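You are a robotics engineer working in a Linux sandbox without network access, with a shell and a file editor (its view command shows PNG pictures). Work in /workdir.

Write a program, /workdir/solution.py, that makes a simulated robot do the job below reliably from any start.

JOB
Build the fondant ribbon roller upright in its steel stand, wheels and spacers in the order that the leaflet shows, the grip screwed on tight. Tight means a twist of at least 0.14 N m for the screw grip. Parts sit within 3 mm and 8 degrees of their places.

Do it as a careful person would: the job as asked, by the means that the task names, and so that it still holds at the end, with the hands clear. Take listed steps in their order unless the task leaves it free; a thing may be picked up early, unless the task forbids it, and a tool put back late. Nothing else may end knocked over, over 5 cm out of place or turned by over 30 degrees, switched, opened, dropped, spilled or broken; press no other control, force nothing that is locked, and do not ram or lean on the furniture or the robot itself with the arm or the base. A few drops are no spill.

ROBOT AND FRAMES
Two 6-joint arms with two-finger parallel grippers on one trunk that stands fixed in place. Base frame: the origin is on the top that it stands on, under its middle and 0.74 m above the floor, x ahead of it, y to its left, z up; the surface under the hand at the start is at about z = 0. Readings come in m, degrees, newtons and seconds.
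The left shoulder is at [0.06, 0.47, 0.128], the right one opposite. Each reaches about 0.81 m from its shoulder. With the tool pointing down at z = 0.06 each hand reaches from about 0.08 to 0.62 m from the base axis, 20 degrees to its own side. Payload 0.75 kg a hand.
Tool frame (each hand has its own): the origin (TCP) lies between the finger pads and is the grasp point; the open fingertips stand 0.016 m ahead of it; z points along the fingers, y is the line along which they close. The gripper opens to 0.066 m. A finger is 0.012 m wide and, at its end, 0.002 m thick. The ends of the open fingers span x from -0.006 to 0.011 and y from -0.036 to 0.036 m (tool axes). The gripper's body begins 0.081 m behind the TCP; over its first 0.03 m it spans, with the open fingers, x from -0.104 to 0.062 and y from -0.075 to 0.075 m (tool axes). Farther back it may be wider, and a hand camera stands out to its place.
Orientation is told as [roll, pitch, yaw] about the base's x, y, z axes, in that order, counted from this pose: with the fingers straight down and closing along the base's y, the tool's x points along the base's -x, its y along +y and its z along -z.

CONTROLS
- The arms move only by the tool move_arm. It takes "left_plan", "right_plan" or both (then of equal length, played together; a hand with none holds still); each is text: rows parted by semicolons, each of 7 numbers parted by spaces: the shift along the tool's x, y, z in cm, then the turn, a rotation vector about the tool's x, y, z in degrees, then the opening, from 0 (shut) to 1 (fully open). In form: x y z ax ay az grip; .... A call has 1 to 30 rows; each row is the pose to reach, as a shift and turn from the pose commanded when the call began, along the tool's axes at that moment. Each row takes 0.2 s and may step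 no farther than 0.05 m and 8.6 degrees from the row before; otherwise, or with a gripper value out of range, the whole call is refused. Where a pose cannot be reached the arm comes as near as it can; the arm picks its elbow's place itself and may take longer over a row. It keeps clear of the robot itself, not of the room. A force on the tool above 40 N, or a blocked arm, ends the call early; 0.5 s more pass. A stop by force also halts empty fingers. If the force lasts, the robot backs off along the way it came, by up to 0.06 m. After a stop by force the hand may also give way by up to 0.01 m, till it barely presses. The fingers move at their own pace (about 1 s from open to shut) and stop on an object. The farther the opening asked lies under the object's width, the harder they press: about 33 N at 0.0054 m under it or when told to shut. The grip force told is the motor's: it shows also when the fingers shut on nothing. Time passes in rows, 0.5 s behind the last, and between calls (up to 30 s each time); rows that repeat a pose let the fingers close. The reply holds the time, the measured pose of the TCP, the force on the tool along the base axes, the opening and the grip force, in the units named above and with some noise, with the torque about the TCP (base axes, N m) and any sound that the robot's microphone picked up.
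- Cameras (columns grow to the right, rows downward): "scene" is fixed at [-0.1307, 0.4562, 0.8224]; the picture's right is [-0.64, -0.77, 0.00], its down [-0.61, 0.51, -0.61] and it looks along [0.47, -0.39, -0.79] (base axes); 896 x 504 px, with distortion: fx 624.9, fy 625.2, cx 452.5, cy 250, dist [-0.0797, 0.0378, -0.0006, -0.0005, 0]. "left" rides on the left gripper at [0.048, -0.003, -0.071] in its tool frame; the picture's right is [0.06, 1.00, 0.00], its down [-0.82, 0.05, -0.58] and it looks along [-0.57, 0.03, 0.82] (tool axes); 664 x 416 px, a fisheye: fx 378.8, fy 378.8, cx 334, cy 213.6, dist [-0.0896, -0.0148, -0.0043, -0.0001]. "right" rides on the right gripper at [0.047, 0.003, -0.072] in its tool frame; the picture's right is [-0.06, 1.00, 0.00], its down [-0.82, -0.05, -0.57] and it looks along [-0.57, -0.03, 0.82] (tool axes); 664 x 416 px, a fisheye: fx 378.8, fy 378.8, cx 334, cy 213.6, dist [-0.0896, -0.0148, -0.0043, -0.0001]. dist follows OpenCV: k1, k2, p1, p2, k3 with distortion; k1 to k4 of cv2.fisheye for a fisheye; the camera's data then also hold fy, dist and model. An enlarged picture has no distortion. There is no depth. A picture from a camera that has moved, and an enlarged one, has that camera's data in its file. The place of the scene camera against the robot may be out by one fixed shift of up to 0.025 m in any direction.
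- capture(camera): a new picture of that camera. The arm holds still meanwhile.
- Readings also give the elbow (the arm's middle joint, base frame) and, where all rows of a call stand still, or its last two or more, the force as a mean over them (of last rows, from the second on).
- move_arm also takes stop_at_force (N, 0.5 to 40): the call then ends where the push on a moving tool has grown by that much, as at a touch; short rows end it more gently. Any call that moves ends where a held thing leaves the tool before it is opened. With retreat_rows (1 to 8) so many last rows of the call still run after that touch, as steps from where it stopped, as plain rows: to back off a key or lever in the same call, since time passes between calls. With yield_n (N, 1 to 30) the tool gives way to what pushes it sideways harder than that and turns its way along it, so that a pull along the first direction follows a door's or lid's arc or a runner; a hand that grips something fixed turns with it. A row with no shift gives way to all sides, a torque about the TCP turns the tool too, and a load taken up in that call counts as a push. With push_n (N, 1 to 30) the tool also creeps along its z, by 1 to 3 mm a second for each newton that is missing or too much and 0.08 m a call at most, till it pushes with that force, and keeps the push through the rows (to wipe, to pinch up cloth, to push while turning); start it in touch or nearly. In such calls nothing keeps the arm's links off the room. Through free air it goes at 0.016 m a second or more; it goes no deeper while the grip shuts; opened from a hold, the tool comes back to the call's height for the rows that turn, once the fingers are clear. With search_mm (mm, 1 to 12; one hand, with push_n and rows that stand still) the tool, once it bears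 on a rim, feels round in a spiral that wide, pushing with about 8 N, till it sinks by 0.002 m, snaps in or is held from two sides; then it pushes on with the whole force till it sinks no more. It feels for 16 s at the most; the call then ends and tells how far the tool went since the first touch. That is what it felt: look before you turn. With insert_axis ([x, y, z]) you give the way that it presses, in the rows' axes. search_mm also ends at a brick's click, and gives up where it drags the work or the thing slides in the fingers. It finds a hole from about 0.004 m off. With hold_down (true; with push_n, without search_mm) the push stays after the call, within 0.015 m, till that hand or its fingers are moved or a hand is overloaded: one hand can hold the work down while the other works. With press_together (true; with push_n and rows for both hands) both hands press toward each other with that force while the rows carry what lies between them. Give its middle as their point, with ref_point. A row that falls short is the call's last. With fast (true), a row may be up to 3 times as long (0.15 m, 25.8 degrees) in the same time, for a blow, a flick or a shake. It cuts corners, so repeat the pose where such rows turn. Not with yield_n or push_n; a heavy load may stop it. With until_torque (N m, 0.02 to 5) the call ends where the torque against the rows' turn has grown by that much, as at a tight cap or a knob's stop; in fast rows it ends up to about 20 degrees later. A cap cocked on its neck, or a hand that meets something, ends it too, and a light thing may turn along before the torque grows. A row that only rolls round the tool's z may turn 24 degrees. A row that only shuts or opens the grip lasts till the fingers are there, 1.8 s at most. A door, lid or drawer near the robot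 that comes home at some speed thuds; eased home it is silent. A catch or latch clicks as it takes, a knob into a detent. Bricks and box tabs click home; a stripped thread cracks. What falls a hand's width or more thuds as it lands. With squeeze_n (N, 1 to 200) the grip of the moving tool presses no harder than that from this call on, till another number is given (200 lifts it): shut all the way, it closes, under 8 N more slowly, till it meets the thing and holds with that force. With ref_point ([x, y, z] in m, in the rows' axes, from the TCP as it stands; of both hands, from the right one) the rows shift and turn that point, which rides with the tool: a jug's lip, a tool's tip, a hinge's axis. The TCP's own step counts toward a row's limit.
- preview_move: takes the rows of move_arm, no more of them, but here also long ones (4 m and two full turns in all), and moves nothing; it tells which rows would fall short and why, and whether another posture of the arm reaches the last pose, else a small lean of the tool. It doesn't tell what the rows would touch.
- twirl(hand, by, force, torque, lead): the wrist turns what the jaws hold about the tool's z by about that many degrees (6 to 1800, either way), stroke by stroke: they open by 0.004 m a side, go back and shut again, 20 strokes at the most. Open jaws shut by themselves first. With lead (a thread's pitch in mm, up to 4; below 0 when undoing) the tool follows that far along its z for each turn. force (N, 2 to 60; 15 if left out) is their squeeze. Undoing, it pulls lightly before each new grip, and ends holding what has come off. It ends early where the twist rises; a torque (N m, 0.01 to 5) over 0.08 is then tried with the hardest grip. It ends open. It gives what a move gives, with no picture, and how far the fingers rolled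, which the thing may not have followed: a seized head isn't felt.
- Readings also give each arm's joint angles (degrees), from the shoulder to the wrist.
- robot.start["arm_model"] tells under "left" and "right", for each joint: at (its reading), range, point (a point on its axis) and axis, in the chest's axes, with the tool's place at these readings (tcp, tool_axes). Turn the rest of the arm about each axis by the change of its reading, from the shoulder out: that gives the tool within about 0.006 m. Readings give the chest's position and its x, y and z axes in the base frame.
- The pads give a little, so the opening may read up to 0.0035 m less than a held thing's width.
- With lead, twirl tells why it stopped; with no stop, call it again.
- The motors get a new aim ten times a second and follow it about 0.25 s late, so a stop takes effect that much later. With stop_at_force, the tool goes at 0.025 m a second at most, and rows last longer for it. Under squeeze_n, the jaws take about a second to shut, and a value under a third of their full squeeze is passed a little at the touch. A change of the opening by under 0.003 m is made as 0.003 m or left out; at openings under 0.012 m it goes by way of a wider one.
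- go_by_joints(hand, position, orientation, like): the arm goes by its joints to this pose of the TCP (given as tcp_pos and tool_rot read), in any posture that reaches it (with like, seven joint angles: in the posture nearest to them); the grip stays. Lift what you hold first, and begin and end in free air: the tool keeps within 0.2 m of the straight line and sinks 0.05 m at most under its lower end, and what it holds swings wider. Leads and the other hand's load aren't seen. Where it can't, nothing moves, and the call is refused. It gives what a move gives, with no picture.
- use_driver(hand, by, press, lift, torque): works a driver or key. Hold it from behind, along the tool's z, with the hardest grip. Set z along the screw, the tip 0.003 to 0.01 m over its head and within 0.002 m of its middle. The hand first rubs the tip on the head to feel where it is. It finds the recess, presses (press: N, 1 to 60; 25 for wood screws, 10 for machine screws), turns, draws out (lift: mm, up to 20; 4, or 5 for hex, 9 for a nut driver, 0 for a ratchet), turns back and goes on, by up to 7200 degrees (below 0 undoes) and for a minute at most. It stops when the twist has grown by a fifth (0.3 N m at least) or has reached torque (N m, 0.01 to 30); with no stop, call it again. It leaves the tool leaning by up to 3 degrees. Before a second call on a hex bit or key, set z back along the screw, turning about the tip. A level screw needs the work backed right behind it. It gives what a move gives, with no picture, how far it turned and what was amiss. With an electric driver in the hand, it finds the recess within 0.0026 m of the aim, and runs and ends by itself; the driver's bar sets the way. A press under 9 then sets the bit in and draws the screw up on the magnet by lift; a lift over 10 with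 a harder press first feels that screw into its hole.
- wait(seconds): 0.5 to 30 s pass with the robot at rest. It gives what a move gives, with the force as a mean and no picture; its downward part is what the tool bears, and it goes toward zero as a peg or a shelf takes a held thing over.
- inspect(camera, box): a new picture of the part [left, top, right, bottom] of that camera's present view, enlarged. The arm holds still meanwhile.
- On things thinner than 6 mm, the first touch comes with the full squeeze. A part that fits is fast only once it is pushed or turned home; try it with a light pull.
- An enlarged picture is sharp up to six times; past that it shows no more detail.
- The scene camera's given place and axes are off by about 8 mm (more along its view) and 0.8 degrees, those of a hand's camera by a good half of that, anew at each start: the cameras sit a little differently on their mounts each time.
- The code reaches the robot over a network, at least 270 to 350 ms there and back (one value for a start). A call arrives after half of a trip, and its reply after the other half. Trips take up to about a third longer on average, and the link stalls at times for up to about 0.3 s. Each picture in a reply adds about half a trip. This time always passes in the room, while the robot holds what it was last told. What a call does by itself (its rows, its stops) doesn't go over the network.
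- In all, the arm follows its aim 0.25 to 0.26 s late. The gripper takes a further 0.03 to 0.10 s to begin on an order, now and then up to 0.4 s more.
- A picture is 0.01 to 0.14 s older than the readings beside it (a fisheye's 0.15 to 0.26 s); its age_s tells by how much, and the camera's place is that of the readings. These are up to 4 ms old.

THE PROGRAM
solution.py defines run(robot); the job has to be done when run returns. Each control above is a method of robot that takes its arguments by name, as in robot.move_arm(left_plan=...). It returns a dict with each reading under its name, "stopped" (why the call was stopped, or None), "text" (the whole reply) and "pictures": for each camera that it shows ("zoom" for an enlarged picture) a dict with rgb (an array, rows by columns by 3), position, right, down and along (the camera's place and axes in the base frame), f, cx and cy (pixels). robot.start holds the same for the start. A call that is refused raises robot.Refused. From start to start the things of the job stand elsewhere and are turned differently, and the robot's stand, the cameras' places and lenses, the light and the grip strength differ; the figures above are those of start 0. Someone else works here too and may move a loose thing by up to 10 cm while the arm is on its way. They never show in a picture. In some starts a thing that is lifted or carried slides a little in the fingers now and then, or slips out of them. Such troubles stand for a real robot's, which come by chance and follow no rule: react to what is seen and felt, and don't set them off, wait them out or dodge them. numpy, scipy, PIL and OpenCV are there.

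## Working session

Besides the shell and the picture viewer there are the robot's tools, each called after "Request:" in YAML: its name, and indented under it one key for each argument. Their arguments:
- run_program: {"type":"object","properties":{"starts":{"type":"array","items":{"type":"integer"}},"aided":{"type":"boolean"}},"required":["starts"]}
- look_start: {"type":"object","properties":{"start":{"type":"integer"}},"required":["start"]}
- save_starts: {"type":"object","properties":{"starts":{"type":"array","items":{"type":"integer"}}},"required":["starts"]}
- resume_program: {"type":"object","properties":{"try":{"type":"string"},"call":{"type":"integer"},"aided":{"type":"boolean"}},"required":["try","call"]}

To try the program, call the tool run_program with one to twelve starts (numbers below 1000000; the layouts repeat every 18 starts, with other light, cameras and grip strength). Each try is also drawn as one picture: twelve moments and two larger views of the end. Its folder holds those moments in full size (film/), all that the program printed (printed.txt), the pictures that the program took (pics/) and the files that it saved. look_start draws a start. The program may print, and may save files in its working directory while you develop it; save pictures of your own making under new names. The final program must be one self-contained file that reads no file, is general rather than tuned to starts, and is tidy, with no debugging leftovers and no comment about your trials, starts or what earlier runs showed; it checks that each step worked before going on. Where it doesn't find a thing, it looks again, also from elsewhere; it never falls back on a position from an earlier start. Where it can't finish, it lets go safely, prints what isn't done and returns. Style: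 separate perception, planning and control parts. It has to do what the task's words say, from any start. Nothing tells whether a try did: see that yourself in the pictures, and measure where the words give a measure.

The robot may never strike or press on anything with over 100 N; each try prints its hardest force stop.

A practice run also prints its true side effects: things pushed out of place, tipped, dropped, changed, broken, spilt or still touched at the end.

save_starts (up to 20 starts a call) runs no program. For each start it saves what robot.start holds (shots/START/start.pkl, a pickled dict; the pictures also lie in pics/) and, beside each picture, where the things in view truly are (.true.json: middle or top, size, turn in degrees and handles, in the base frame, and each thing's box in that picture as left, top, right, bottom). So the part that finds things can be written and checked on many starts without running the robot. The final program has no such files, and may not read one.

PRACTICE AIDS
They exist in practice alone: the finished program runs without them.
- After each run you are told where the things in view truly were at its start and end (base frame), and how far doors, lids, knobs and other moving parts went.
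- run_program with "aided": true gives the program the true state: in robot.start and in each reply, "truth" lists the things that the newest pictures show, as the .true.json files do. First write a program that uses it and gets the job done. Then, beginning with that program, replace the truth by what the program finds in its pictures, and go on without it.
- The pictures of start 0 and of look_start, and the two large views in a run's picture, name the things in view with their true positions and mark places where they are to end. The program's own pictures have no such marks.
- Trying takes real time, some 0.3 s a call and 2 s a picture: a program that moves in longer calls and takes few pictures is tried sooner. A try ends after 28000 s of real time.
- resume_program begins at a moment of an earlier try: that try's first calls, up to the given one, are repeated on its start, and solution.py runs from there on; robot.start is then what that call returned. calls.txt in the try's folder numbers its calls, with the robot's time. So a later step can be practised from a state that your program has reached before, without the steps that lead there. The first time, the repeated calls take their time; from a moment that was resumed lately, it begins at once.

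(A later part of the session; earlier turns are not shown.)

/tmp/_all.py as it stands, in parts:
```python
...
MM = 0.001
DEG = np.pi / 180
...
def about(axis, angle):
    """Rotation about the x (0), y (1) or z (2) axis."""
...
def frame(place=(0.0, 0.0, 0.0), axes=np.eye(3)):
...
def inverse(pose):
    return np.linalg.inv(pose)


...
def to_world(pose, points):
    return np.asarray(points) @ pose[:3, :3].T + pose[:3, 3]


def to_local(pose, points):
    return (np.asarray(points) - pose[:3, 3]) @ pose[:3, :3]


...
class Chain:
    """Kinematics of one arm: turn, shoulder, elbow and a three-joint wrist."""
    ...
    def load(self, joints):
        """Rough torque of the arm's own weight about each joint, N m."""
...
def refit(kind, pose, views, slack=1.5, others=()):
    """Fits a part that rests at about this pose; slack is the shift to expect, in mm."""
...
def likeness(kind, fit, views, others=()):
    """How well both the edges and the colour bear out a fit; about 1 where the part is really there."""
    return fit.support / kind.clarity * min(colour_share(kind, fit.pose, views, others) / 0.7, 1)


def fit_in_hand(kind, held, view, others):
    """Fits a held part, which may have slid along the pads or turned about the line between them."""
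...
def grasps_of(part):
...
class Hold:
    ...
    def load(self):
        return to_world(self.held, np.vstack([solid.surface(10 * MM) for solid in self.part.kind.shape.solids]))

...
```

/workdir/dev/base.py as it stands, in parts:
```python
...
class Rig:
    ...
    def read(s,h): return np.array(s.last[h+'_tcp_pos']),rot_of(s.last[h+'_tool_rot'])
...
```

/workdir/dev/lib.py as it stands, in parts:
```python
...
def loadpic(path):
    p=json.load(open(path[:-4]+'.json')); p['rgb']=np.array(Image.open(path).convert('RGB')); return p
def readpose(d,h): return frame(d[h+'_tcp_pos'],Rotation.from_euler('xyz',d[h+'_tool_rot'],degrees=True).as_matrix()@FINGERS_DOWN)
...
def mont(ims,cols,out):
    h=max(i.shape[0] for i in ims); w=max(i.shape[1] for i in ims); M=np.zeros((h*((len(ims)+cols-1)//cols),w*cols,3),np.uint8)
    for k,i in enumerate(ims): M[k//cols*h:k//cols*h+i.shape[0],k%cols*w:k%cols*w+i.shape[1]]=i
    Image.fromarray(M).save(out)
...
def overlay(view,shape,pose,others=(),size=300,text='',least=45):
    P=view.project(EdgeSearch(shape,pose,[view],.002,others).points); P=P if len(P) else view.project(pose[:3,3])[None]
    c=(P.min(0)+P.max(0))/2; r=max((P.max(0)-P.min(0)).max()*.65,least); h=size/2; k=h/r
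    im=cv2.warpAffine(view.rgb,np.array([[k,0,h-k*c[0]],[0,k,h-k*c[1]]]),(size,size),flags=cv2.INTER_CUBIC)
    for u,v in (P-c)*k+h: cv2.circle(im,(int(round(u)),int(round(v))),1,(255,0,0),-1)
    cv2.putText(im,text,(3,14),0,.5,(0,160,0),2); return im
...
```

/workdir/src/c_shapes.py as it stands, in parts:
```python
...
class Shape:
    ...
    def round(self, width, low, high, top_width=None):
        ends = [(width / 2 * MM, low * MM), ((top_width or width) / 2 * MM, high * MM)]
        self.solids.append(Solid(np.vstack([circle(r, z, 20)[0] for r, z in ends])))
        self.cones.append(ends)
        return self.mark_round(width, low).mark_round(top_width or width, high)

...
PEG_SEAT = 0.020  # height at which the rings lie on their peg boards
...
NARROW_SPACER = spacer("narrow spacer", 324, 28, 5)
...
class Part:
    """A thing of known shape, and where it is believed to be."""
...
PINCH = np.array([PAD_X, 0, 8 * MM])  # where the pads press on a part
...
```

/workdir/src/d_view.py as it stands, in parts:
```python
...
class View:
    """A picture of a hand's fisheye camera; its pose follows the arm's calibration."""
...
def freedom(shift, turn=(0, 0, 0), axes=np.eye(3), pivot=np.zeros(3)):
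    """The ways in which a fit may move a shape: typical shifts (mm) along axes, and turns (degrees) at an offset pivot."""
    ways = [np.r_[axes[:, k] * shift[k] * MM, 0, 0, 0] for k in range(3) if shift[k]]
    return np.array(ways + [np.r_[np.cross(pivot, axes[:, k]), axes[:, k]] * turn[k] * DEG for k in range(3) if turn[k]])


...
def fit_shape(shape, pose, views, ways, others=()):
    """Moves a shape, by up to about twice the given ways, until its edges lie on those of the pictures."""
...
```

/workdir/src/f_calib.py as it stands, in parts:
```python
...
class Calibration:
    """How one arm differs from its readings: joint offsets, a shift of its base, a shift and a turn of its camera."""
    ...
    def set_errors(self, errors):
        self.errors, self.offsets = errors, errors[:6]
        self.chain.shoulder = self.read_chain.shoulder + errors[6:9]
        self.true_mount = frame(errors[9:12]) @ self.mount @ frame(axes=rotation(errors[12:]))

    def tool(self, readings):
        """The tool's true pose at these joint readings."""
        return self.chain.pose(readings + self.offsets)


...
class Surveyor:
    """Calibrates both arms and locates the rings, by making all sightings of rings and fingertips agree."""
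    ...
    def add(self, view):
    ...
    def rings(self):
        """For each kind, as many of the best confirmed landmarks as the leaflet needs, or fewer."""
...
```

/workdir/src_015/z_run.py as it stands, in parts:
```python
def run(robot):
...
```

```bash
cd /workdir; ls runs | tail -14; cat runs/016_start1025/printed.txt; sed -n 120,150p runs/016_start1025/calls.txt; ls runs/016_start1025 runs/016_start1025/pics | head -30; cat dev/lib.py
```

```text
015_start81
015_start84
015_start85
015_start88
016_start1009
016_start1012
016_start1015
016_start1018
016_start1019
016_start1022
016_start1023
016_start1025
016_start1032
016_start1034
Step 4: the narrow spacer cannot be made out between the fingers.
Step 4: the hand has no room to put the part down.
Step 4: the hand has no room to put the part down.
Step 4: the hand has no room to put the part down.
Step 4: the hand has no room to put the part down.
Step 4: the hand has no room to put the part down.
Step 4: the hand has no room to put the part down.
Giving up: the narrow spacer could not be put in its place.
Withdrawing: the hand has no room to put the part down.
Withdrawing: the hand has no room to put the part down.
Withdrawing: the hand has no room to put the part down.
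Not in place: narrow spacer, stitch wheel, medium spacer, stitch wheel, narrow spacer, edge wheel, wide spacer, wavy wheel, washer, screw grip.
120 304.6 s move_arm
121 305.0 s capture
122 311.1 s move_arm
123 311.5 s capture
124 313.4 s move_arm
125 314.7 s move_arm
126 316.4 s move_arm
127 317.7 s move_arm
128 319.6 s move_arm
129 322.0 s move_arm
130 326.9 s move_arm
131 327.3 s capture
132 333.4 s move_arm
133 333.7 s capture
134 337.6 s move_arm
135 339.5 s move_arm
136 341.0 s move_arm
137 341.4 s capture
138 344.5 s move_arm
139 346.5 s move_arm
140 348.4 s move_arm
141 350.3 s move_arm
142 352.2 s move_arm
143 354.2 s move_arm
144 356.1 s move_arm
145 358.0 s move_arm
146 359.9 s move_arm
runs/016_start1025:
calls.txt
film
film.png
pics
printed.txt
solution.py

runs/016_start1025/pics:
000_left.json
000_left.png
000_right.json
000_right.png
000_scene.json
000_scene.png
008_left.json
008_left.png
010_left.json
010_left.png
015_right.json
015_right.png
017_right.json
017_right.png
020_right.json
020_right.png
022_right.json
022_right.png
025_right.json
025_right.png
027_right.json
import glob,pickle,json,sys,time
_src=''.join(open(f).read() for f in sorted(glob.glob('/workdir/src/[a-y]_*.py')))
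open('/tmp/_all.py','w').write(_src); exec(compile(_src,'/tmp/_all.py','exec'))
from PIL import Image
np.set_printoptions(linewidth=220,suppress=True,precision=2)
cv2.setNumThreads(1)
def trace(tag,*a,**k):
    if VERBOSE: print(" ",tag,*[f"{n}={np.round(v,2) if not isinstance(v,str) else v}" for n,v in k.items() if n!="quiet"])
VERBOSE=0
def loadpic(path):
    p=json.load(open(path[:-4]+'.json')); p['rgb']=np.array(Image.open(path).convert('RGB')); return p
def readpose(d,h): return frame(d[h+'_tcp_pos'],Rotation.from_euler('xyz',d[h+'_tool_rot'],degrees=True).as_matrix()@FINGERS_DOWN)
def things(T): return T['things'] if isinstance(T,dict) else T
def draw(view,shape,pose,img,scale=1,col=(255,0,0),others=()):
    s=EdgeSearch(shape,pose,[view],.002,others)
    for u,v in (view.project(s.points)+.5)*scale-.5: cv2.circle(img,(int(round(u)),int(round(v))),1 if scale>2 else 0,col,-1)
def mont(ims,cols,out):
    h=max(i.shape[0] for i in ims); w=max(i.shape[1] for i in ims); M=np.zeros((h*((len(ims)+cols-1)//cols),w*cols,3),np.uint8)
    for k,i in enumerate(ims): M[k//cols*h:k//cols*h+i.shape[0],k%cols*w:k%cols*w+i.shape[1]]=i
    Image.fromarray(M).save(out)
class Run:
    def __init__(s,run):
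        if not run.startswith('/'): run=glob.glob('/workdir/runs/'+run+'*')[0] if not '_' in run else '/workdir/runs/'+run
        s.dir=run; s.L=pickle.load(open(run+'/log.pkl','rb')); s.st=st=s.L[0][2]
        s.cal={h:Calibration(Chain([.06,.47*k,.128]),readpose(st,h),dict(st['pictures'][h],rgb=loadpic(run+f'/pics/000_{h}.png')['rgb'])) for h,k in (('left',1),('right',-1))}
        fs=[f for f in sorted(glob.glob(run+'/pics/*.png'),key=lambda f:int(f.split('/')[-1].split('_')[0])) if '/000_' not in f]; s.pics=[]; last=st
        for i,(n,kw,d) in enumerate(s.L[1:]):
            if 'left_tcp_pos' in d: last=d
            if n in('capture','inspect'): s.pics.append(dict(f=fs.pop(0),side=kw['camera'],last=last,zoom=n=='inspect',i=i+1))
        s.T=things(st.get('truth',[]))
    def view(s,k):
        p=s.pics[k]; pic=loadpic(p['f']); h=p['side']
        if p['zoom']: pic['dist']=[1/3,2/15,17/315,62/2835]
        return View(pic,s.cal[h],p['last'][h+'_finger_gap'])
    def true(s,name): return [t for t in s.T if t['name']==name]
def surveyed(run,redo=False,n=24):
    import os
    R=Run(run); f=f'/tmp/cal_{R.dir.split("/")[-1]}.pkl'
    if redo or not os.path.exists(f):
        S=Surveyor(list(R.cal.values()))
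        for k in range(n): S.add(R.view(k))
        R.S=S; pickle.dump(([c.errors for c in R.cal.values()],[(m.kind.name,m.place) for m in S.rings()]),open(f,'wb'))
    e,R.rings=pickle.load(open(f,'rb'))
    for c,x in zip(R.cal.values(),e): c.set_errors(x)
    R.views=[R.view(k) for k in range(n)]
    A=np.array([p for n,p in R.rings])[:,:2]
    if R.T:
        B=np.array([min([np.array(t['centre'][:2]) for t in R.true(n)],key=lambda c:length(c-p[:2])) for n,p in R.rings]); a=A-A.mean(0); b=B-B.mean(0)
        th=np.arctan2((b[:,0]*a[:,1]-b[:,1]*a[:,0]).sum(),(a*b).sum()); Q=about(2,th); R.W=frame(np.r_[A.mean(0),0]-Q@np.r_[B.mean(0),0],Q); R.res=length(to_world(R.W,np.c_[B,B[:,0]*0])[:,:2]-A); R.th=th
    return R
RUNS=['007_start27']+[f'008_start{s}' for s in (18,19,21,22,23,24,26,29,30,31,33,45)]
KINDS={k.name:k for k in ORDER+[STAND]}
def notes(run,tags=None):
    R=Run(run); byi={p['i']:k for k,p in enumerate(R.pics)}; k=None; truth=[]
    for i,(n,kw,d) in enumerate(R.L):
        if i in byi: k=byi[i]; truth=things(d.get('truth',[]))
        if n=='note' and (tags is None or kw['tag'] in tags):
            def mk(k=k,kw=kw):
                v=R.view(k); v.tool=kw['tool']; v.pose=kw['cam']; v.eye=v.pose[:3,3]; return v
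            yield dict(kw,view=mk,truth=truth,zoom=R.pics[k]['zoom'],f=R.pics[k]['f'],run=R)
def overlay(view,shape,pose,others=(),size=300,text='',least=45):
    P=view.project(EdgeSearch(shape,pose,[view],.002,others).points); P=P if len(P) else view.project(pose[:3,3])[None]
    c=(P.min(0)+P.max(0))/2; r=max((P.max(0)-P.min(0)).max()*.65,least); h=size/2; k=h/r
    im=cv2.warpAffine(view.rgb,np.array([[k,0,h-k*c[0]],[0,k,h-k*c[1]]]),(size,size),flags=cv2.INTER_CUBIC)
    for u,v in (P-c)*k+h: cv2.circle(im,(int(round(u)),int(round(v))),1,(255,0,0),-1)
    cv2.putText(im,text,(3,14),0,.5,(0,160,0),2); return im
R10=[f'010_start{s}' for s in (36,38,39,42,43,46,50,51,53)]
```

Request:
save_starts:
  starts: [1025,1015,1022]

```text
shots/1025: start.pkl, pics/000_scene.true.json, pics/000_right.true.json, pics/000_left.true.json
shots/1015: start.pkl, pics/000_scene.true.json, pics/000_right.true.json, pics/000_left.true.json
shots/1022: start.pkl, pics/000_scene.true.json, pics/000_right.true.json, pics/000_left.true.json
```

```bash
cd /workdir; cat src/d_view.py; ls runs/016_start1025/pics/*.png | sed 's/.*\///' | tr '\n' ' '; cat runs/016_start1025/pics/158_*.json
```

```text
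# ----------------------------------------------------------------------------
# Perception: pictures, and fitting shapes to their edges
# ----------------------------------------------------------------------------


def picture_pose(picture):
    """The camera's pose as the robot reads it."""
    u, _, vt = np.linalg.svd(np.array([picture["right"], picture["down"], picture["along"]], float).T)
    return frame(picture["position"], u @ vt)


def white_balance(rgb):
    """Gains for red, green and blue that make the brighter half of a picture grey."""
    pixels = rgb[::3, ::3, :3].reshape(-1, 3) + 1.0
    bright = pixels[pixels.mean(1) >= np.median(pixels.mean(1))]
    return np.clip(np.median(bright / bright.mean(1, keepdims=True), 0), 0.85, 1.15)**-0.85


class View:
    """A picture of a hand's fisheye camera; its pose follows the arm's calibration."""

    PINHOLE = [1 / 3, 2 / 15, 17 / 315, 62 / 2835]  # the tangent's series: an enlarged picture as a fisheye's

    def __init__(self, picture, calibration, gap):
        self.rgb = np.uint8(np.minimum(picture["rgb"][..., :3] * calibration.gains + 0.5, 255))
        self.focal = np.array([picture["f"], picture.get("fy", picture["f"])], float)
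        self.centre = np.array([picture["cx"], picture["cy"]], float)
        self.bending = np.r_[np.array(picture.get("dist", self.PINHOLE)[:4], float)[::-1], 1.0]
        self.calibration = calibration
        self.joints = calibration.read_chain.joints(picture_pose(picture) @ inverse(calibration.mount), stretch=True)
        self.fingers, self.last_tint = finger_solids(gap), {}
        self.place()

    def place(self):
        self.tool = self.calibration.tool(self.joints)
        self.pose = self.tool @ self.calibration.true_mount
        self.eye = self.pose[:3, 3]

    def lens(self, local):
        """Pixels of points given in the camera's own frame."""
        across = np.maximum(np.hypot(local[..., 0], local[..., 1]), 1e-9)
        angle = np.minimum(np.arctan2(across, local[..., 2]), 1.3)
        return local[..., :2] * (angle * np.polyval(self.bending, angle**2) / across)[..., None] * self.focal + self.centre

    def project(self, points):
        return self.lens(to_local(self.pose, points))

    def rays(self, pixels):
        plane = (np.asarray(pixels, float) - self.centre) / self.focal
        bent = angle = np.maximum(length(plane), 1e-9)
        for _ in range(12):
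            angle = np.minimum(bent / np.polyval(self.bending, angle**2), 1.3)
        local = np.concatenate([plane * (np.sin(angle) / bent)[..., None], np.cos(angle)[..., None]], -1)
        return local @ self.pose[:3, :3].T

    def at_height(self, pixels, z):
        rays = self.rays(pixels)
        return self.eye + rays * ((z - self.eye[2]) / rays[..., 2])[..., None]

    def sample(self, image, points, how=cv2.INTER_LINEAR):
        """Values of an image of this view at a two-dimensional array of points."""
        pixels = self.project(points).astype(np.float32)
        return cv2.remap(image, pixels[..., 0], pixels[..., 1], how)

    def sees(self, points, margin=1.5 * MM):
        """Whether points lie in the picture and clear of the hand's own fingers."""
        pixels = self.project(points)
        seen = np.all((pixels > 3) & (pixels < np.array(self.rgb.shape[1::-1]) - 4), axis=-1)
        for solid in self.fingers:
            seen &= ~solid.hides(to_local(self.tool, points), to_local(self.tool, self.eye), margin)
        return seen

    def shows(self, points, shape, pose, others):
        """Whether points on a shape are in sight, past the fingers, the shape itself and other (shape, pose) pairs."""
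        seen = self.sees(points)
        for other, place, margin in [(shape, pose, -0.15 * MM)] + [(*other, 1.5 * MM) for other in others]:
            for solid in other.solids:
                seen &= ~solid.hides(to_local(place, points), to_local(place, self.eye), margin)
        return seen

    def tinted(self, hue):
        if hue not in self.last_tint:
            self.last_tint = {hue: tint(self.rgb, hue, darkest=0.08)}
        return self.last_tint[hue]

    def without_shading(self):
        """This view with only the edges between colours left: a shiny thing's highlights and shadows drop out."""
        view = copy.copy(self)
        view.log_image = 2 * (self.log_image - self.log_image.mean(-1, keepdims=True))
        return view

    def log_image(self):
        return cv2.GaussianBlur(np.log(self.rgb.astype(np.float32) + 25), (0, 0), 0.6)

    def clear_mask(self):
        """1 for the pixels that show the room and not the fingers."""
        rows, columns = self.rgb.shape[:2]
        pixels = np.stack(np.meshgrid(np.arange(0, columns, 4) + 1.5, np.arange(0, rows, 4) + 1.5), -1)
        clear = self.sees(self.eye + 0.3 * self.rays(pixels), 4 * MM).astype(np.uint8)
        return cv2.resize(clear, (columns, rows), interpolation=cv2.INTER_NEAREST)


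def tint(rgb, hue, darkest=0.25):
    """How much each pixel looks like a hue in degrees (None: white, or a grey down to darkest), 0 to 1."""
    hsv = cv2.cvtColor(cv2.GaussianBlur(rgb, (0, 0), 0.7).astype(np.float32) / 255, cv2.COLOR_RGB2HSV)
    if hue is None:
        return np.clip((0.30 - hsv[..., 1]) / 0.1, 0, 1) * np.clip((hsv[..., 2] - darkest) / 0.1, 0, 1)
    allowed = 20 if hue < 70 else 32
    off = np.abs((hsv[..., 0] - hue + 180) % 360 - 180)
    return (np.clip((allowed - off) / 8, 0, 1) * np.clip((hsv[..., 1] - 0.17) / 0.12, 0, 1)
            * np.clip((hsv[..., 1] * hsv[..., 2] - 0.035) / 0.03, 0, 1))


Fit = namedtuple("Fit", "pose support count")  # support: how well the count edge points in view were met, 0 to 1


def freedom(shift, turn=(0, 0, 0), axes=np.eye(3), pivot=np.zeros(3)):
    """The ways in which a fit may move a shape: typical shifts (mm) along axes, and turns (degrees) at an offset pivot."""
    ways = [np.r_[axes[:, k] * shift[k] * MM, 0, 0, 0] for k in range(3) if shift[k]]
    return np.array(ways + [np.r_[np.cross(pivot, axes[:, k]), axes[:, k]] * turn[k] * DEG for k in range(3) if turn[k]])


class EdgeSearch:
    """The picture edges found beside each visible edge point of a shape, up to reach away."""

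    STEPS = 61
    NOISE = 0.05  # steps in log brightness below this are grain
    CLEAR = 0.15  # and from this on they are plain edges

    def __init__(self, shape, pose, views, reach, others):
        found = [self.beside(shape, pose, view, reach, others) for view in views]
        self.points, self.normals, self.pixel, self.offsets, self.strength = (np.concatenate(part) for part in zip(*found))
        self.reach = reach

    def beside(self, shape, pose, view, reach, others):
        points, directions = shape.edges(to_local(pose, view.eye))
        points, directions = to_world(pose, points), directions @ pose[:3, :3].T
        apparent = length(np.cross(directions, unit(points - view.eye)))  # foreshortened edges keep fewer points
        seen = view.shows(points, shape, pose, others) & (np.cumsum(apparent) % 1 < apparent)
        points, directions = points[seen], directions[seen]
        sight = unit(points - view.eye)
        normals = unit(np.cross(directions, sight))
        pixel = length(points - view.eye) / view.focal[0]
        steps = np.linspace(-reach, reach, self.STEPS)
        if not len(points):
            return points, normals, pixel, np.zeros((0, self.STEPS)), np.zeros((0, self.STEPS))
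        across = (normals * np.maximum(pixel, 0.7 * (steps[1] - steps[0]))[:, None])[:, None]
        along = (np.cross(sight, normals) * pixel[:, None])[:, None]
        line = points[:, None] + steps[None, :, None] * normals[:, None]
        change = sum(view.sample(view.log_image, line + k * along + across, cv2.INTER_CUBIC)
                     - view.sample(view.log_image, line + k * along - across, cv2.INTER_CUBIC) for k in (-1.5, 0, 1.5))
        change = length(change) / (3 * np.sqrt(3))
        before, after = np.roll(change, 1, 1), np.roll(change, -1, 1)
        peak = (change > before) & (change >= after) & (np.abs(steps) < reach)
        curvature = np.minimum(2 * (before + after - 2 * change), -1e-9)
        offsets = steps + (steps[1] - steps[0]) * peak * (before - after) / curvature
        excess = np.maximum(change - self.NOISE / 2, 0)
        return points, normals, pixel, offsets, peak * excess**2 / (excess**2 + (self.CLEAR / 2)**2)

    def scores(self, trials, effect, blur):
        """How well each of many trial moves fits; effect turns a move into the edge points' shifts along their normals."""
        steps = np.linspace(-self.reach, self.reach, self.STEPS)
        near = np.stack([(self.strength * np.exp(-0.5 * ((step - steps) / blur)**2)).max(1) for step in steps], 1)
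        indices = (np.rint((some @ effect.T + self.reach) / (steps[1] - steps[0])) for some in np.array_split(trials, 16))
        return np.concatenate([near[np.arange(len(near)), np.clip(index, 0, self.STEPS - 1).astype(int)].sum(1)
                               for index in indices])

    def pull(self, move, blur):
        """Where the edges near the moved points lie, and how strong they are."""
        width = np.maximum(blur, 0.8 * self.pixel)[:, None]
        weight = self.strength * np.exp(-0.5 * ((self.offsets - move[:, None]) / width)**2)
        total = weight.sum(1)
        return (weight * self.offsets).sum(1) / (total + 1e-12), weight.max(1), width[:, 0]


def fit_shape(shape, pose, views, ways, others=()):
    """Moves a shape, by up to about twice the given ways, until its edges lie on those of the pictures."""
    amount, start = np.zeros(len(ways)), pose
    size = max(length(line[0]).max() for line in shape.lines + shape.fillets)
    reach = 2.2 * max(length(ways[:, :3]).max(), length(ways[:, 3:]).max() * size / 2) + MM
    for wide in (True, False, False):
        search = EdgeSearch(shape, pose, views, reach, others)
        if len(search.points) < 12:
            return Fit(start, 0.0, len(search.points))
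        effect = np.hstack([search.normals, np.cross(search.points - pose[:3, 3], search.normals)]) @ ways.T
        step, blur = np.zeros(len(ways)), max(reach / 12, 0.3 * MM)
        if wide:
            trials = np.random.default_rng(0).uniform(-2, 2, (800 * len(ways), len(ways)))
            step = trials[np.argmax(search.scores(trials, effect, blur) * (1 - 0.01 * np.sum(trials**2, 1)))]
        for narrowing in (1.5, 1.2, 1, 1, 0.8, 0.7, 0.7):
            target, strength, width = search.pull(effect @ step, blur * narrowing)
            weight = strength / (strength + 0.2) / (2 * width)**2
            step = np.linalg.solve(effect.T * weight @ effect + np.eye(len(ways)), effect.T * weight @ target - amount)
        amount = amount + step
        twist = amount @ ways
        pose = frame(start[:3, 3] + twist[:3], rotation(twist[3:]) @ start[:3, :3])
        reach = max(2.5 * MM, 4 * search.pixel.max())
    return Fit(pose, float(strength.mean()), len(strength))


@functools.lru_cache
def skin(kind):
    """Points on the faces of a part that have its colour, and the faces' normals there."""
    solids = kind.shape.solids[:2 if kind is SPINDLE else None]
    points = np.vstack([solid.surface(3 * MM) for solid in solids])
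    normals = np.vstack([solid.normals(solid.surface(3 * MM)) for solid in solids])
    return [each[length(points[:, :2]) > 8.5 * MM] for each in (points, normals)]


def colour_share(kind, pose, views, others=()):
    """The share of a part's visible faces that shows its colour."""
    points, normals = to_world(pose, skin(kind)[0]), skin(kind)[1] @ pose[:3, :3].T
    areas = np.array([np.maximum(np.sum(normals * unit(view.eye - points), 1), 0)
                      * view.shows(points, kind.shape, pose, others) for view in views])
    colours = np.array([view.sample(view.tinted(kind.hue), points[None])[0] for view in views])
    return float(np.sum(areas * colours) / max(areas.sum(), 5))


000_left.png 000_right.png 000_scene.png 008_left.png 010_left.png 015_right.png 017_right.png 020_right.png 022_right.png 025_right.png 027_right.png 030_right.png 032_right.png 035_right.png 037_right.png 040_right.png 042_right.png 046_left.png 049_left.png 052_left.png 054_left.png 057_left.png 059_left.png 062_left.png 064_left.png 067_left.png 069_left.png 072_left.png 080_left.png 081_zoom.png 084_left.png 085_zoom.png 090_left.png 093_left.png 096_left.png 100_right.png 108_right.png 110_right.png 114_right.png 120_right.png 123_left.png 132_left.png 134_left.png 142_left.png 147_left.png 149_left.png 158_left.png 161_left.png 165_left.png {"position": [0.2713, 0.1418, 0.232], "right": [0.957, 0.2902, 0.001], "down": [0.1175, -0.3909, 0.9129], "along": [0.2653, -0.8736, -0.4082], "f": 378.8, "cx": 334.0, "cy": 213.6, "fy": 378.8, "dist": [-0.0896, -0.0148, -0.0043, -0.0001], "model": "fisheye", "age_s": 0.226}
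```

```bash
cd /workdir; export OMP_NUM_THREADS=1 OPENBLAS_NUM_THREADS=1
cat > dev/bare.py <<'EOF'
# rebuild views of a final-build run (no log.pkl) from its pictures
exec(open('/workdir/dev/lib.py').read())
class Bare:
    def __init__(s,run):
        s.dir='/workdir/runs/'+run; n=run.split('start')[1]
        s.st=st=pickle.load(open(f'/workdir/shots/{n}/start.pkl','rb'))
        s.cal={h:Calibration(Chain([.06,.47*k,.128]),readpose(st,h),loadpic(s.dir+f'/pics/000_{h}.png')) for h,k in (('left',1),('right',-1))}
        s.fs={int(f.split('/')[-1].split('_')[0]):f for f in glob.glob(s.dir+'/pics/*.png') if '/000_' not in f}
        s.keys=sorted(s.fs)
        import os
        f=f'/tmp/cal_{run}.pkl'
        if not os.path.exists(f):
            S=Surveyor(list(s.cal.values()))
            for k in s.keys[:24]: S.add(s.view(k))
            pickle.dump(([c.errors for c in s.cal.values()],[(m.kind.name,m.place) for m in S.rings()]),open(f,'wb'))
        e,s.rings=pickle.load(open(f,'rb'))
        for c,x in zip(s.cal.values(),e): c.set_errors(x)
    def view(s,k,gap=.066):
        h=s.fs[k].split('_')[-1][:-4]
        return View(loadpic(s.fs[k]),s.cal[h],gap)
EOF
cat > dev/t51.py <<'EOF'
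exec(open('/workdir/dev/bare.py').read())
B=Bare('016_start1025')
print(B.rings)
for k in (149,158,161,165):
    v=B.view(k); print(k,v.tool[:3,3]/MM,'z',v.tool[:3,2],'y',v.tool[:3,1], 'tilt',np.arccos(-v.tool[2,2])/DEG)
K=NARROW_SPACER; ims=[]
for g in grasps_of(Part(K,frame([0,0,PEG_SEAT]))):
    v=B.view(158,.026); held=inverse(g.pose)
    pose=v.tool@held
    if pose[2,2]<np.cos(7*DEG): continue
    fit=fit_in_hand(K,held,v,())
    print(g.pose[:3,3]/MM,g.pose[:3,2],'->',likeness(K,fit,[v]),fit.support,fit.count,fit.pose[:3,2],(inverse(v.tool)@fit.pose)[:3,3]/MM)
    ims+=[overlay(v,K.shape,pose),overlay(v,K.shape,fit.pose)]
mont(ims,4,'/tmp/o.png')
EOF
python dev/t51.py
```

```text
[('edge wheel', array([0.3 , 0.19, 0.02])), ('edge wheel', array([0.21, 0.2 , 0.02])), ('stitch wheel', array([0.4 , 0.27, 0.02])), ('stitch wheel', array([0.22, 0.29, 0.02])), ('wavy wheel', array([0.31, 0.28, 0.02])), ('washer', array([ 0.32, -0.05,  0.02])), ('washer', array([ 0.19, -0.05,  0.02])), ('narrow spacer', array([ 0.25, -0.11,  0.02])), ('narrow spacer', array([ 0.19, -0.11,  0.02])), ('medium spacer', array([ 0.26, -0.05,  0.02])), ('wide spacer', array([ 0.32, -0.12,  0.02]))]
149 [ 254.51 -111.76   79.83] z [ 0.13 -0.48 -0.87] y [0.97 0.26 0.  ] tilt 29.698045611133292
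158 [294.78  73.29 190.97] z [ 0.14 -0.48 -0.87] y [0.97 0.26 0.02] tilt 29.9643255010206
161 [295.19  78.97 181.88] z [ 0.23 -0.84 -0.5 ] y [0.97 0.25 0.02] tilt 60.25209980309232
165 [298.97  73.58 162.16] z [ 0.23 -0.9  -0.37] y [0.97 0.25 0.01] tilt 68.09445434480038
[-1.4   0.   10.93] [ 0.5   0.   -0.87] -> 0.9937882868168066 0.745341215112605 49 [0.01 0.01 1.  ] [2.54 0.04 8.91]
[-3.15  0.   13.96] [ 0.5   0.   -0.87] -> 0.8696931131772249 0.6522698348829187 50 [0.   0.02 1.  ] [ 1.46 -0.06 10.71]
[-4.65  0.   16.56] [ 0.5   0.   -0.87] -> 0.9821547329174041 0.736616049688053 49 [0.01 0.01 1.  ] [ 2.13 -0.02  9.6 ]
```

```bash
cd /workdir; export OMP_NUM_THREADS=1 OPENBLAS_NUM_THREADS=1
cat > dev/t51.py <<'EOF'
exec(open('/workdir/dev/bare.py').read())
B=Bare('016_start1025')
K=NARROW_SPACER; ims=[]; print(K.width,K.height,K.clarity)
G=[g for g in grasps_of(Part(K,frame([0,0,PEG_SEAT]))) if g.pose[0,2]>.45]
def fit_from(kind,held,view,x=0.0, z=0.0, turn=0.0,others=()):
    pose = view.tool @ frame(PINCH + [x * MM, 0, z * MM], about(1, turn * DEG)) @ frame(-PINCH) @ held
    ways = freedom((2, 0.5, 1.5), (1.5, 4, 0), view.tool[:3, :3], to_world(view.tool, PINCH) - pose[:3, 3])
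    return fit_shape(kind.shape, pose, [view], ways, others)
for gap in (.0255,.027,.028):
  v=B.view(158,gap)
  for g in G:
    held=inverse(g.pose); print('gap',gap,'held',held[:3,3]/MM)
    near=fit_from(K,held,v)
    print('  near',round(likeness(K,near,[v]),2),near.count,(inverse(v.tool)@near.pose)[:3,3]/MM,np.arccos(near.pose[2,2])/DEG)
    slips = [*itertools.product((-6, 0, 6), (-5, 0, 5, 10), (-14, 0, 14)), *((0, 0, turn) for turn in range(-70, 71, 14))]
    R=[(likeness(K,f,[v])*min(f.count/(.8*near.count),1),s,f) for s in slips for f in [fit_from(K,held,v,*s)]]
    R.sort(key=lambda r:-r[0])
    for m,s,f in R[:4]: print('    ',round(m,2),s,f.count,(inverse(v.tool)@f.pose)[:3,3]/MM,round(np.arccos(f.pose[2,2])/DEG))
    T=[r for r in R if r[2].pose[2,2]<np.cos(20*DEG)][0]; m,s,f=T; print('   tilted',round(m,2),s,f.count,(inverse(v.tool)@f.pose)[:3,3]/MM,round(np.arccos(f.pose[2,2])/DEG))
    if gap==.027: ims+=[overlay(v,K.shape,v.tool@held,text='start'),overlay(v,K.shape,near.pose,text='near'),overlay(v,K.shape,R[0][2].pose,text='best'),overlay(v,K.shape,f.pose,text='tilted')]
mont(ims,4,'/tmp/o.png')
EOF
python dev/t51.py
```

```text
0.028 0.005 0.75
gap 0.0255 held [ 4.25  0.   10.17]
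  near 0.99 49 [2.54 0.04 8.91] 0.5807046490396567
     0.99 (0, 0, 0) 49 [2.54 0.04 8.91] 1
     0.99 (0, 0, 0) 49 [2.54 0.04 8.91] 1
     0.97 (-6, 0, 0) 49 [ 2.01 -0.02  9.77] 1
     0.96 (0, -5, 0) 51 [3.87 0.09 6.67] 1
   tilted 0.65 (0, 0, 28) 46 [ 5.21 -0.02  8.93] 30
gap 0.0255 held [ 4.25  0.   13.67]
  near 0.85 49 [ 1.46 -0.04 10.72] 1.402407424353731
     0.99 (0, -5, 0) 51 [2.98 0.06 8.15] 1
     0.99 (-6, -5, 0) 49 [2.41 0.03 9.11] 1
     0.85 (0, 0, 0) 49 [ 1.46 -0.04 10.72] 1
     0.85 (0, 0, 0) 49 [ 1.46 -0.04 10.72] 1
   tilted 0.62 (0, 0, 28) 46 [ 4.05  0.   10.96] 30
gap 0.0255 held [ 4.25  0.   16.67]
  near 0.51 49 [ 3.56  0.19 15.93] 1.854328825833114
     0.98 (0, -5, 0) 49 [ 2.13 -0.02  9.6 ] 1
     0.88 (-6, -5, 0) 49 [ 1.55 -0.03 10.55] 1
     0.86 (0, -5, -14) 49 [ 1.44 -0.04 10.74] 2
     0.63 (-6, 0, 0) 53 [-1.   -0.07 14.72] 4
   tilted 0.47 (0, 0, 28) 44 [ 9.05 -0.02 14.92] 34
gap 0.027 held [ 4.25  0.   10.17]
  near 1.0 51 [2.52 0.03 8.95] 0.6223906689728841
     1.0 (0, 0, 0) 51 [2.52 0.03 8.95] 1
     1.0 (0, 0, 0) 51 [2.52 0.03 8.95] 1
     0.98 (-6, 0, 0) 50 [ 2.01 -0.02  9.77] 1
     0.95 (0, -5, 0) 52 [3.82 0.11 6.74] 1
   tilted 0.65 (0, 0, 28) 46 [ 5.22 -0.02  8.92] 30
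gap 0.027 held [ 4.25  0.   13.67]
  near 0.87 52 [ 1.6  -0.05 10.49] 1.3057734532356562
     0.99 (0, -5, 0) 53 [2.94 0.04 8.25] 1
     0.99 (-6, -5, 0) 51 [2.41 0.02 9.12] 1
     0.87 (0, 0, 0) 52 [ 1.6  -0.05 10.49] 1
     0.87 (0, 0, 0) 52 [ 1.6  -0.05 10.49] 1
   tilted 0.62 (0, 0, 28) 46 [ 4.05  0.   10.96] 30
gap 0.027 held [ 4.25  0.   16.67]
  near 0.5 50 [ 3.56  0.19 15.93] 1.854328830843802
     0.98 (0, -5, 0) 50 [ 2.12 -0.02  9.61] 1
     0.89 (-6, -5, 0) 52 [ 1.66 -0.04 10.37] 1
     0.88 (0, -5, -14) 52 [ 1.52 -0.12 10.58] 2
     0.75 (-6, -5, -14) 52 [ 0.16 -0.14 12.76] 3
   tilted 0.44 (0, 0, 28) 46 [ 9.04 -0.01 14.94] 34
gap 0.028 held [ 4.25  0.   10.17]
  near 1.01 54 [2.56 0.02 8.89] 0.623747943141536
     1.01 (0, 0, 0) 54 [2.56 0.02 8.89] 1
     1.01 (0, 0, 0) 54 [2.56 0.02 8.89] 1
     0.98 (-6, 0, 0) 52 [2.11 0.06 9.62] 1
     0.93 (0, -5, 0) 53 [3.81 0.06 6.78] 1
   tilted 0.65 (0, 0, 28) 46 [ 5.22 -0.02  8.92] 30
gap 0.028 held [ 4.25  0.   13.67]
  near 0.92 54 [ 1.76 -0.02 10.23] 1.213789211829098
     1.0 (-6, -5, 0) 54 [2.48 0.03 9.01] 1
     0.99 (0, -5, 0) 54 [2.93 0.04 8.26] 1
     0.92 (0, 0, 0) 54 [ 1.76 -0.02 10.23] 1
     0.92 (0, 0, 0) 54 [ 1.76 -0.02 10.23] 1
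   tilted 0.62 (0, 0, 28) 46 [ 4.05  0.   10.95] 30
gap 0.028 held [ 4.25  0.   16.67]
  near 0.48 54 [ 3.79  0.14 15.67] 1.511992426350588
     1.0 (0, -5, 0) 53 [2.28 0.01 9.35] 1
     0.93 (-6, -5, 0) 54 [ 1.8  -0.01 10.14] 1
     0.88 (0, -5, -14) 54 [ 1.85  0.   10.06] 1
     0.73 (-6, -5, -14) 55 [ 0.25 -0.07 12.62] 3
   tilted 0.44 (0, 0, 28) 46 [ 9.04 -0.01 14.94] 34
```

View /tmp/o.png

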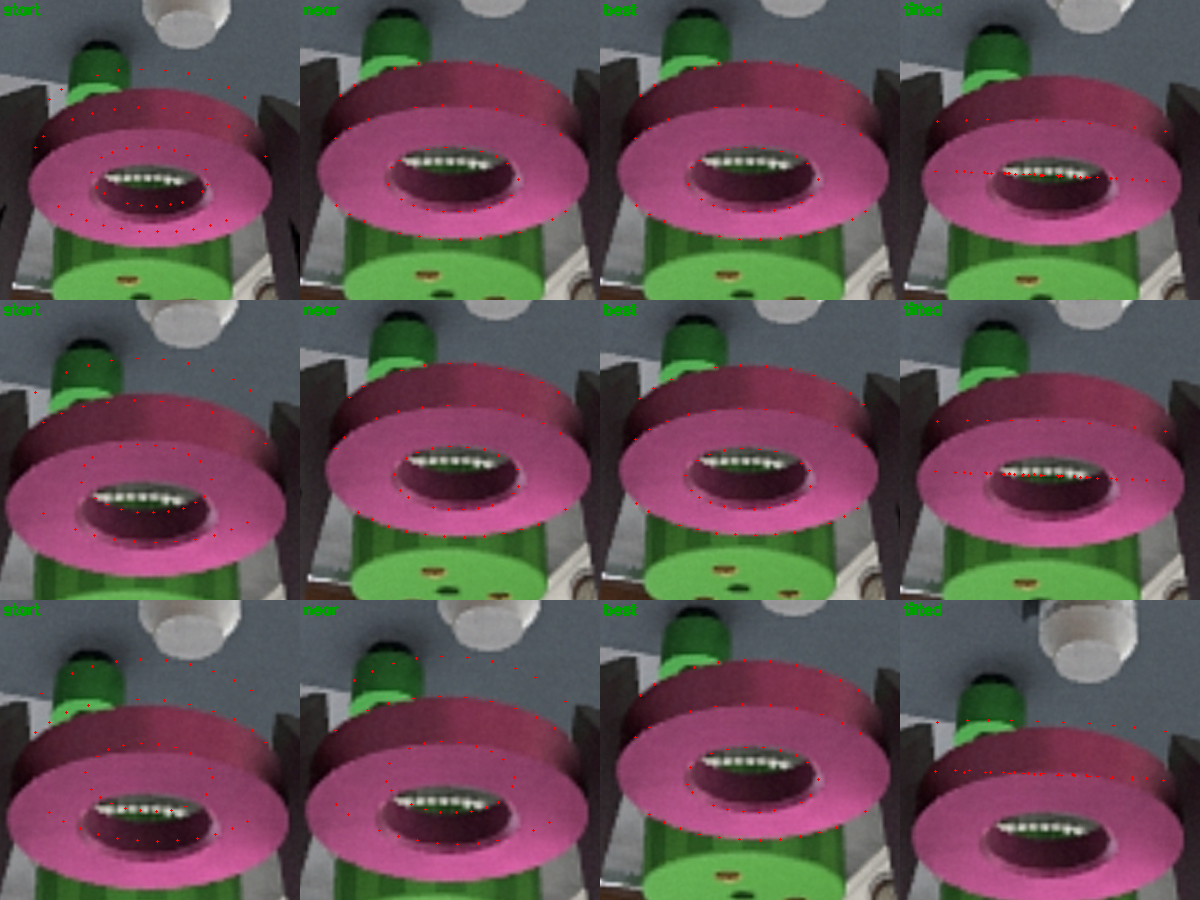

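```bash
cd /workdir; export OMP_NUM_THREADS=1 OPENBLAS_NUM_THREADS=1
cat > dev/t51.py <<'EOF'
exec(open('/workdir/dev/bare.py').read())
B=Bare('016_start1025')
K=NARROW_SPACER; ims=[]
G=[g for g in grasps_of(Part(K,frame([0,0,PEG_SEAT]))) if g.pose[0,2]>.45]
v=B.view(149,.044); p=[p for n,p in B.rings if n=='narrow spacer'][0]
f=refit(K,frame([*p[:2],PEG_SEAT]),[v],2.5); print('part',f.pose[:3,3]/MM,f.support, 'in tool',to_local(v.tool,f.pose[:3,3])/MM)
rng=np.random.default_rng(0)
for i in range(40):
    g=G[i%3]; gap=rng.uniform(.0245,.028); v=B.view(158,gap)
    d=rng.normal(size=3)*[2,1,2]*MM
    held=frame(d,about(1,rng.normal()*2*DEG)@about(0,rng.normal()*1*DEG))@inverse(g.pose)@frame(axes=about(2,rng.uniform(0,6.28)))
    fit=fit_in_hand(K,held,v,())
    print(i%3,round(gap/MM,1),held[:3,3]/MM,'->',round(likeness(K,fit,[v]),2),fit.count,round(np.arccos(fit.pose[2,2])/DEG),(inverse(v.tool)@fit.pose)[:3,3]/MM)
EOF
python dev/t51.py
```

```text
part [ 254.18 -113.3    20.  ] 0.7199688654153028 in tool [28.42 -0.71 52.66]
0 26.7 [ 3.79  0.58 10.45] -> 1.01 52 1 [2.49 0.14 9.01]
1 27.1 [ 2.86 -0.71 12.4 ] -> 0.77 52 2 [ 1.24 -0.29 10.96]
2 27.1 [ 3.02 -0.85 15.97] -> 0.75 52 2 [-0.05 -0.58 13.05]
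0 24.9 [ 2.95  0.48 11.96] -> 0.92 49 1 [ 1.83  0.17 10.09]
1 26.9 [ 4.61 -1.14 13.27] -> 0.81 51 1 [ 1.16 -0.38 11.15]
2 25.6 [ 3.8   0.24 17.98] -> 0.85 50 1 [ 1.62  0.11 10.5 ]
0 26.6 [ 6.32 -0.08  9.3 ] -> 1.01 50 1 [ 3.   -0.03  8.15]
1 27.4 [ 5.28 -0.9  13.55] -> 0.75 52 2 [ 0.87 -0.54 11.52]
2 26.1 [ 5.39 -0.84 15.4 ] -> 0.89 50 1 [ 1.64 -0.25 10.33]
0 26.5 [ 5.37 -0.37 13.12] -> 0.96 50 1 [ 1.76 -0.06 10.24]
1 26.7 [ 6.48  1.32 12.13] -> 0.77 51 2 [ 2.34  0.8  10.04]
2 26.1 [ 3.98  2.11 17.13] -> 0.65 50 1 [ 0.76  0.95 12.16]
0 27.0 [ 5.24  0.28 12.86] -> 0.97 52 1 [2.08 0.08 9.69]
1 27.5 [ 3.87 -0.77 14.  ] -> 0.82 53 2 [ 0.96 -0.39 11.45]
2 26.2 [ 1.35  0.82 18.67] -> 0.79 50 2 [ 1.29  0.31 11.11]
0 27.8 [2.96 0.72 5.61] -> 0.92 53 1 [3.54 0.35 7.18]
1 27.2 [ 5.33  0.52 11.92] -> 1.0 51 1 [2.2  0.11 9.48]
2 26.0 [ 4.99  0.88 17.01] -> 0.93 49 1 [2.09 0.26 9.69]
0 24.9 [4.11 0.44 9.17] -> 0.91 48 0 [2.84 0.14 8.41]
1 25.9 [ 7.56 -0.29 15.52] -> 1.01 50 1 [ 2.27 -0.04  9.33]
2 27.5 [ 5.15  0.33 17.35] -> 0.95 51 1 [2.02 0.07 9.79]
0 27.4 [ 3.93 -0.82 12.37] -> 0.87 52 1 [ 1.53 -0.3  10.53]
1 27.8 [ 4.18 -1.2  14.28] -> 0.75 54 2 [ 0.35 -0.53 12.3 ]
2 27.9 [ 4.7  -0.52 15.89] -> 0.97 53 1 [ 2.44 -0.09  9.08]
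0 25.7 [ 7.56  0.75 12.29] -> 0.99 50 1 [3.06 0.19 8.05]
1 27.9 [ 3.01 -1.42 15.98] -> 0.9 53 0 [ 2.32 -0.29  9.25]
2 27.0 [ 5.78 -0.06 15.71] -> 0.98 53 1 [2.54 0.09 8.92]
0 26.3 [ 3.68 -1.94  7.38] -> 0.8 50 1 [ 3.45 -0.5   7.42]
1 27.9 [ 1.96 -0.43 12.63] -> 0.92 53 1 [ 1.77 -0.08 10.2 ]
2 26.6 [ 5.8   1.18 15.68] -> 0.85 53 1 [2.54 0.5  8.92]
0 24.8 [4.73 2.35 8.5 ] -> 0.65 49 2 [3.47 1.3  7.72]
1 24.9 [ 3.09 -0.39 19.8 ] -> 0.76 51 2 [ 0.36 -0.38 12.36]
2 26.9 [ 3.16  1.5  18.69] -> 0.67 51 1 [ 1.    0.76 11.76]
0 26.5 [ 0.85  1.41 13.52] -> 0.69 52 2 [ 0.75  0.8  12.2 ]
1 27.3 [-2.13 -1.35 16.31] -> 0.9 52 1 [ 1.97 -0.29  9.81]
2 27.4 [ 4.46 -0.03 21.81] -> 0.62 52 4 [-1.47 -0.06 15.47]
0 27.6 [ 6.68 -0.8  11.64] -> 0.98 52 1 [ 3.1  -0.04  7.96]
1 25.3 [ 8.43 -0.62 12.91] -> 0.99 51 1 [ 2.98 -0.04  8.14]
2 27.1 [ 2.55 -0.99 13.93] -> 0.83 54 2 [ 1.04 -0.31 11.35]
0 26.0 [ 1.59 -0.84 10.12] -> 0.91 50 1 [ 2.07 -0.18  9.63]
```

```bash
cd /workdir; export OMP_NUM_THREADS=1 OPENBLAS_NUM_THREADS=1
cat > dev/t51.py <<'EOF'
exec(open('/workdir/dev/bare.py').read())
B=Bare('016_start1025')
K=NARROW_SPACER; ims=[]
G=[g for g in grasps_of(Part(K,frame([0,0,PEG_SEAT]))) if g.pose[0,2]>.45]
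for y in (-5,-4,-3,-2,2,3,4,5):
  for g in G[:2]:
    held=frame([0,y*MM,0])@inverse(g.pose); out=[]
    for k in (158,161,165):
        v=B.view(k,.0265); t=time.time()
        fit=fit_in_hand(K,held,v,()); held=inverse(v.tool)@fit.pose
        out.append(f"{likeness(K,fit,[v]):.2f} turn {np.arccos(held[:3,2]@g.pose[2,:3])/DEG:3.0f} {held[:3,3]/MM} {time.time()-t:.1f}s")
    print(y,' | '.join(out))
EOF
python dev/t51.py
cat > solution.py <<'EOF'
def run(robot):
    for key, value in robot.start.items():
        if key not in ("pictures", "text", "arm_model"):
            print(key, value)
EOF
```

```text
-5 0.55 turn  30 [ 5.24 -4.99  9.01] 0.7s | 0.60 turn  37 [11.29 -5.04  9.81] 0.6s | 0.52 turn  34 [ 6.07 -5.02 21.32] 0.5s
-5 0.54 turn  31 [ 4.43 -5.02 11.84] 0.6s | 0.60 turn  37 [12.11 -5.11  7.78] 0.5s | 0.50 turn  34 [ 6.99 -5.16 19.37] 0.5s
-4 0.52 turn  30 [ 5.14 -4.    8.98] 0.6s | 0.60 turn  37 [ 7.07 -4.12 19.58] 0.5s | 0.57 turn  34 [ 2.49 -4.27 28.81] 0.5s
-4 0.55 turn  30 [ 4.02 -3.99 11.01] 0.6s | 0.62 turn  37 [ 6.46 -4.08 21.1 ] 0.5s | 0.57 turn  34 [ 1.82 -4.18 30.22] 0.5s
-3 0.57 turn  30 [ 5.18 -2.99  9.07] 0.6s | 0.64 turn  37 [11.34 -3.07  9.5 ] 0.5s | 0.55 turn  47 [ 5.41 -3.43 18.04] 0.5s
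-3 0.44 turn   2 [ 0.2  -1.99 12.56] 0.6s | 0.65 turn   2 [ 0.3  -0.94 12.62] 0.6s | 0.81 turn   2 [ 0.6  -0.52 12.12] 0.0s
-2 0.71 turn   1 [ 2.11 -0.59  9.54] 0.6s | 1.12 turn   2 [ 2.3  -0.09  9.41] 0.0s | 1.03 turn   2 [ 2.49 -0.02  9.09] 0.0s
-2 0.64 turn   2 [ 0.53 -0.84 12.07] 0.6s | 0.94 turn   2 [ 1.25 -0.28 11.14] 0.0s | 1.01 turn   2 [ 1.91 -0.09 10.05] 0.0s
2 0.78 turn   0 [2.32 0.76 9.52] 0.9s | 1.10 turn   1 [2.39 0.14 9.25] 0.0s | 1.02 turn   2 [2.55 0.02 8.99] 0.0s
2 0.69 turn   2 [ 0.95  0.91 11.78] 0.7s | 1.02 turn   2 [ 1.67  0.22 10.52] 0.0s | 1.02 turn   2 [2.16 0.02 9.63] 0.0s
3 0.66 turn  30 [5.06 3.09 9.17] 0.8s | 0.54 turn  35 [ 6.68  3.32 20.14] 0.6s | 0.61 turn  34 [ 2.37  3.65 29.18] 0.5s
3 0.64 turn  29 [ 4.08  2.95 10.93] 0.6s | 0.52 turn  35 [ 6.02  2.78 21.46] 0.5s | 0.63 turn  34 [ 1.88  2.52 30.21] 0.6s
4 0.60 turn  30 [5.14 4.   9.21] 0.6s | 0.52 turn  38 [ 9.44  3.85 14.19] 0.5s | 0.61 turn  30 [ 0.28  4.03 19.59] 0.5s
4 0.60 turn  29 [ 3.92  4.   11.56] 0.6s | 0.50 turn  27 [-0.05  3.98 10.32] 0.5s | 0.60 turn  30 [ 0.13  3.97 19.88] 0.5s
5 0.54 turn  30 [5.11 5.01 9.13] 0.6s | 0.59 turn  38 [11.19  5.14  9.72] 0.5s | 0.57 turn  30 [ 2.55  4.95 15.44] 0.6s
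5 0.47 turn  29 [ 3.93  5.04 11.38] 0.6s | 0.60 turn  38 [10.37  5.01 11.66] 0.5s | 0.46 turn  45 [ 9.05  4.98 10.15] 0.5s
```

Request:
resume_program:
  try: "016_start1025"
  call: 128

```text
start 1025: the program ran to its end; ended at 320 s after 0 calls; force stops 0; side effects: spacer board is still touched; roller narrow1 is still touched; picture: runs/018_start1025/film.png
truly, at the start (base frame, m): roller spindle middle [0.393, 0.032, 0.077], turned 64.0 degrees; washer middle [0.323, -0.055, 0.022], turned -92.0 degrees; edge wheel middle [0.303, 0.192, 0.023], turned -96.0 degrees; narrow spacer middle [0.188, -0.112, 0.023], turned -92.0 degrees; stitch wheel middle [0.222, 0.285, 0.023], turned -96.0 degrees; medium spacer middle [0.257, -0.053, 0.025], turned -92.0 degrees; stitch wheel middle [0.401, 0.266, 0.023], turned -96.0 degrees; narrow spacer middle [0.254, -0.115, 0.023], turned -92.0 degrees; edge wheel middle [0.213, 0.202, 0.023], turned -96.0 degrees; wide spacer middle [0.32, -0.117, 0.03], turned -92.0 degrees; wavy wheel middle [0.312, 0.275, 0.023], turned -96.0 degrees; washer middle [0.191, -0.05, 0.022], turned -92.0 degrees; screw grip middle [0.231, 0.09, 0.015], turned -154.0 degrees; centre rod middle [0.246, -0.209, 0.099], turned 90.0 degrees; spacer peg board middle [0.292, -0.085, 0.015], turned -92.0 degrees; long dowel straw middle [0.246, -0.255, 0.067], turned 90.0 degrees
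truly, at the end (base frame, m): roller spindle middle [0.298, 0.07, 0.085], turned -90.0 degrees; washer middle [0.298, 0.07, 0.072], turned -106.0 degrees; edge wheel middle [0.298, 0.07, 0.077], turned -109.0 degrees; narrow spacer middle [0.187, -0.113, 0.023], turned -92.0 degrees; stitch wheel middle [0.222, 0.285, 0.023], turned -96.0 degrees; medium spacer middle [0.256, -0.054, 0.025], turned -92.0 degrees; stitch wheel middle [0.401, 0.266, 0.023], turned -96.0 degrees; narrow spacer middle [0.252, -0.116, 0.023], turned -91.0 degrees; edge wheel middle [0.213, 0.202, 0.023], turned -96.0 degrees; wide spacer middle [0.319, -0.118, 0.03], turned -92.0 degrees; wavy wheel middle [0.312, 0.275, 0.023], turned -96.0 degrees; washer middle [0.19, -0.051, 0.022], turned -92.0 degrees; screw grip middle [0.231, 0.09, 0.015], turned -154.0 degrees; spacer peg board middle [0.29, -0.086, 0.015], turned -92.0 degrees; short dowel straw middle [0.2, -0.209, 0.049], turned 90.0 degrees; centre rod middle [0.246, -0.209, 0.099], turned 90.0 degrees
stopped None
t 319.6
left_tcp_pos [0.2493, -0.1188, 0.0354]
left_tool_rot [1.9, -31.0, -77.8]
left_contact_force [0.9, -5.9, 5.9]
left_mean force [1.21, -6.36, 6.62]
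left_torque [0.08, 0.22, 0.0]
left_finger_gap 0.0266
left_grip_force 33.5
left_joint angles [71.8, 39.9, 0.0, 72.3, 2.0, 36.9, -6.7]
left_elbow [0.1341, 0.2441, 0.3202]
right_tcp_pos [0.2558, -0.5036, 0.2985]
right_tool_rot [-1.3, 0.9, 0.9]
right_contact_force [1.1, -0.8, -0.1]
right_mean force [0.94, -0.37, 0.42]
right_torque [-0.01, -0.04, 0.01]
right_finger_gap 0.0497
right_grip_force 0.1
right_joint angles [-8.3, -28.1, 0.0, 103.1, -1.5, 105.7, -9.6]
right_elbow [-0.0281, -0.457, 0.4211]
left joints allow a turn about the tool's z of [160.0, -180.0]
chest position [-0.0, -0.0001, 0.1279]
chest axes [[1.0, 0.0, 0.0], [0.0, 1.0, 0.0], [0.0, 0.0, 1.0]]
```

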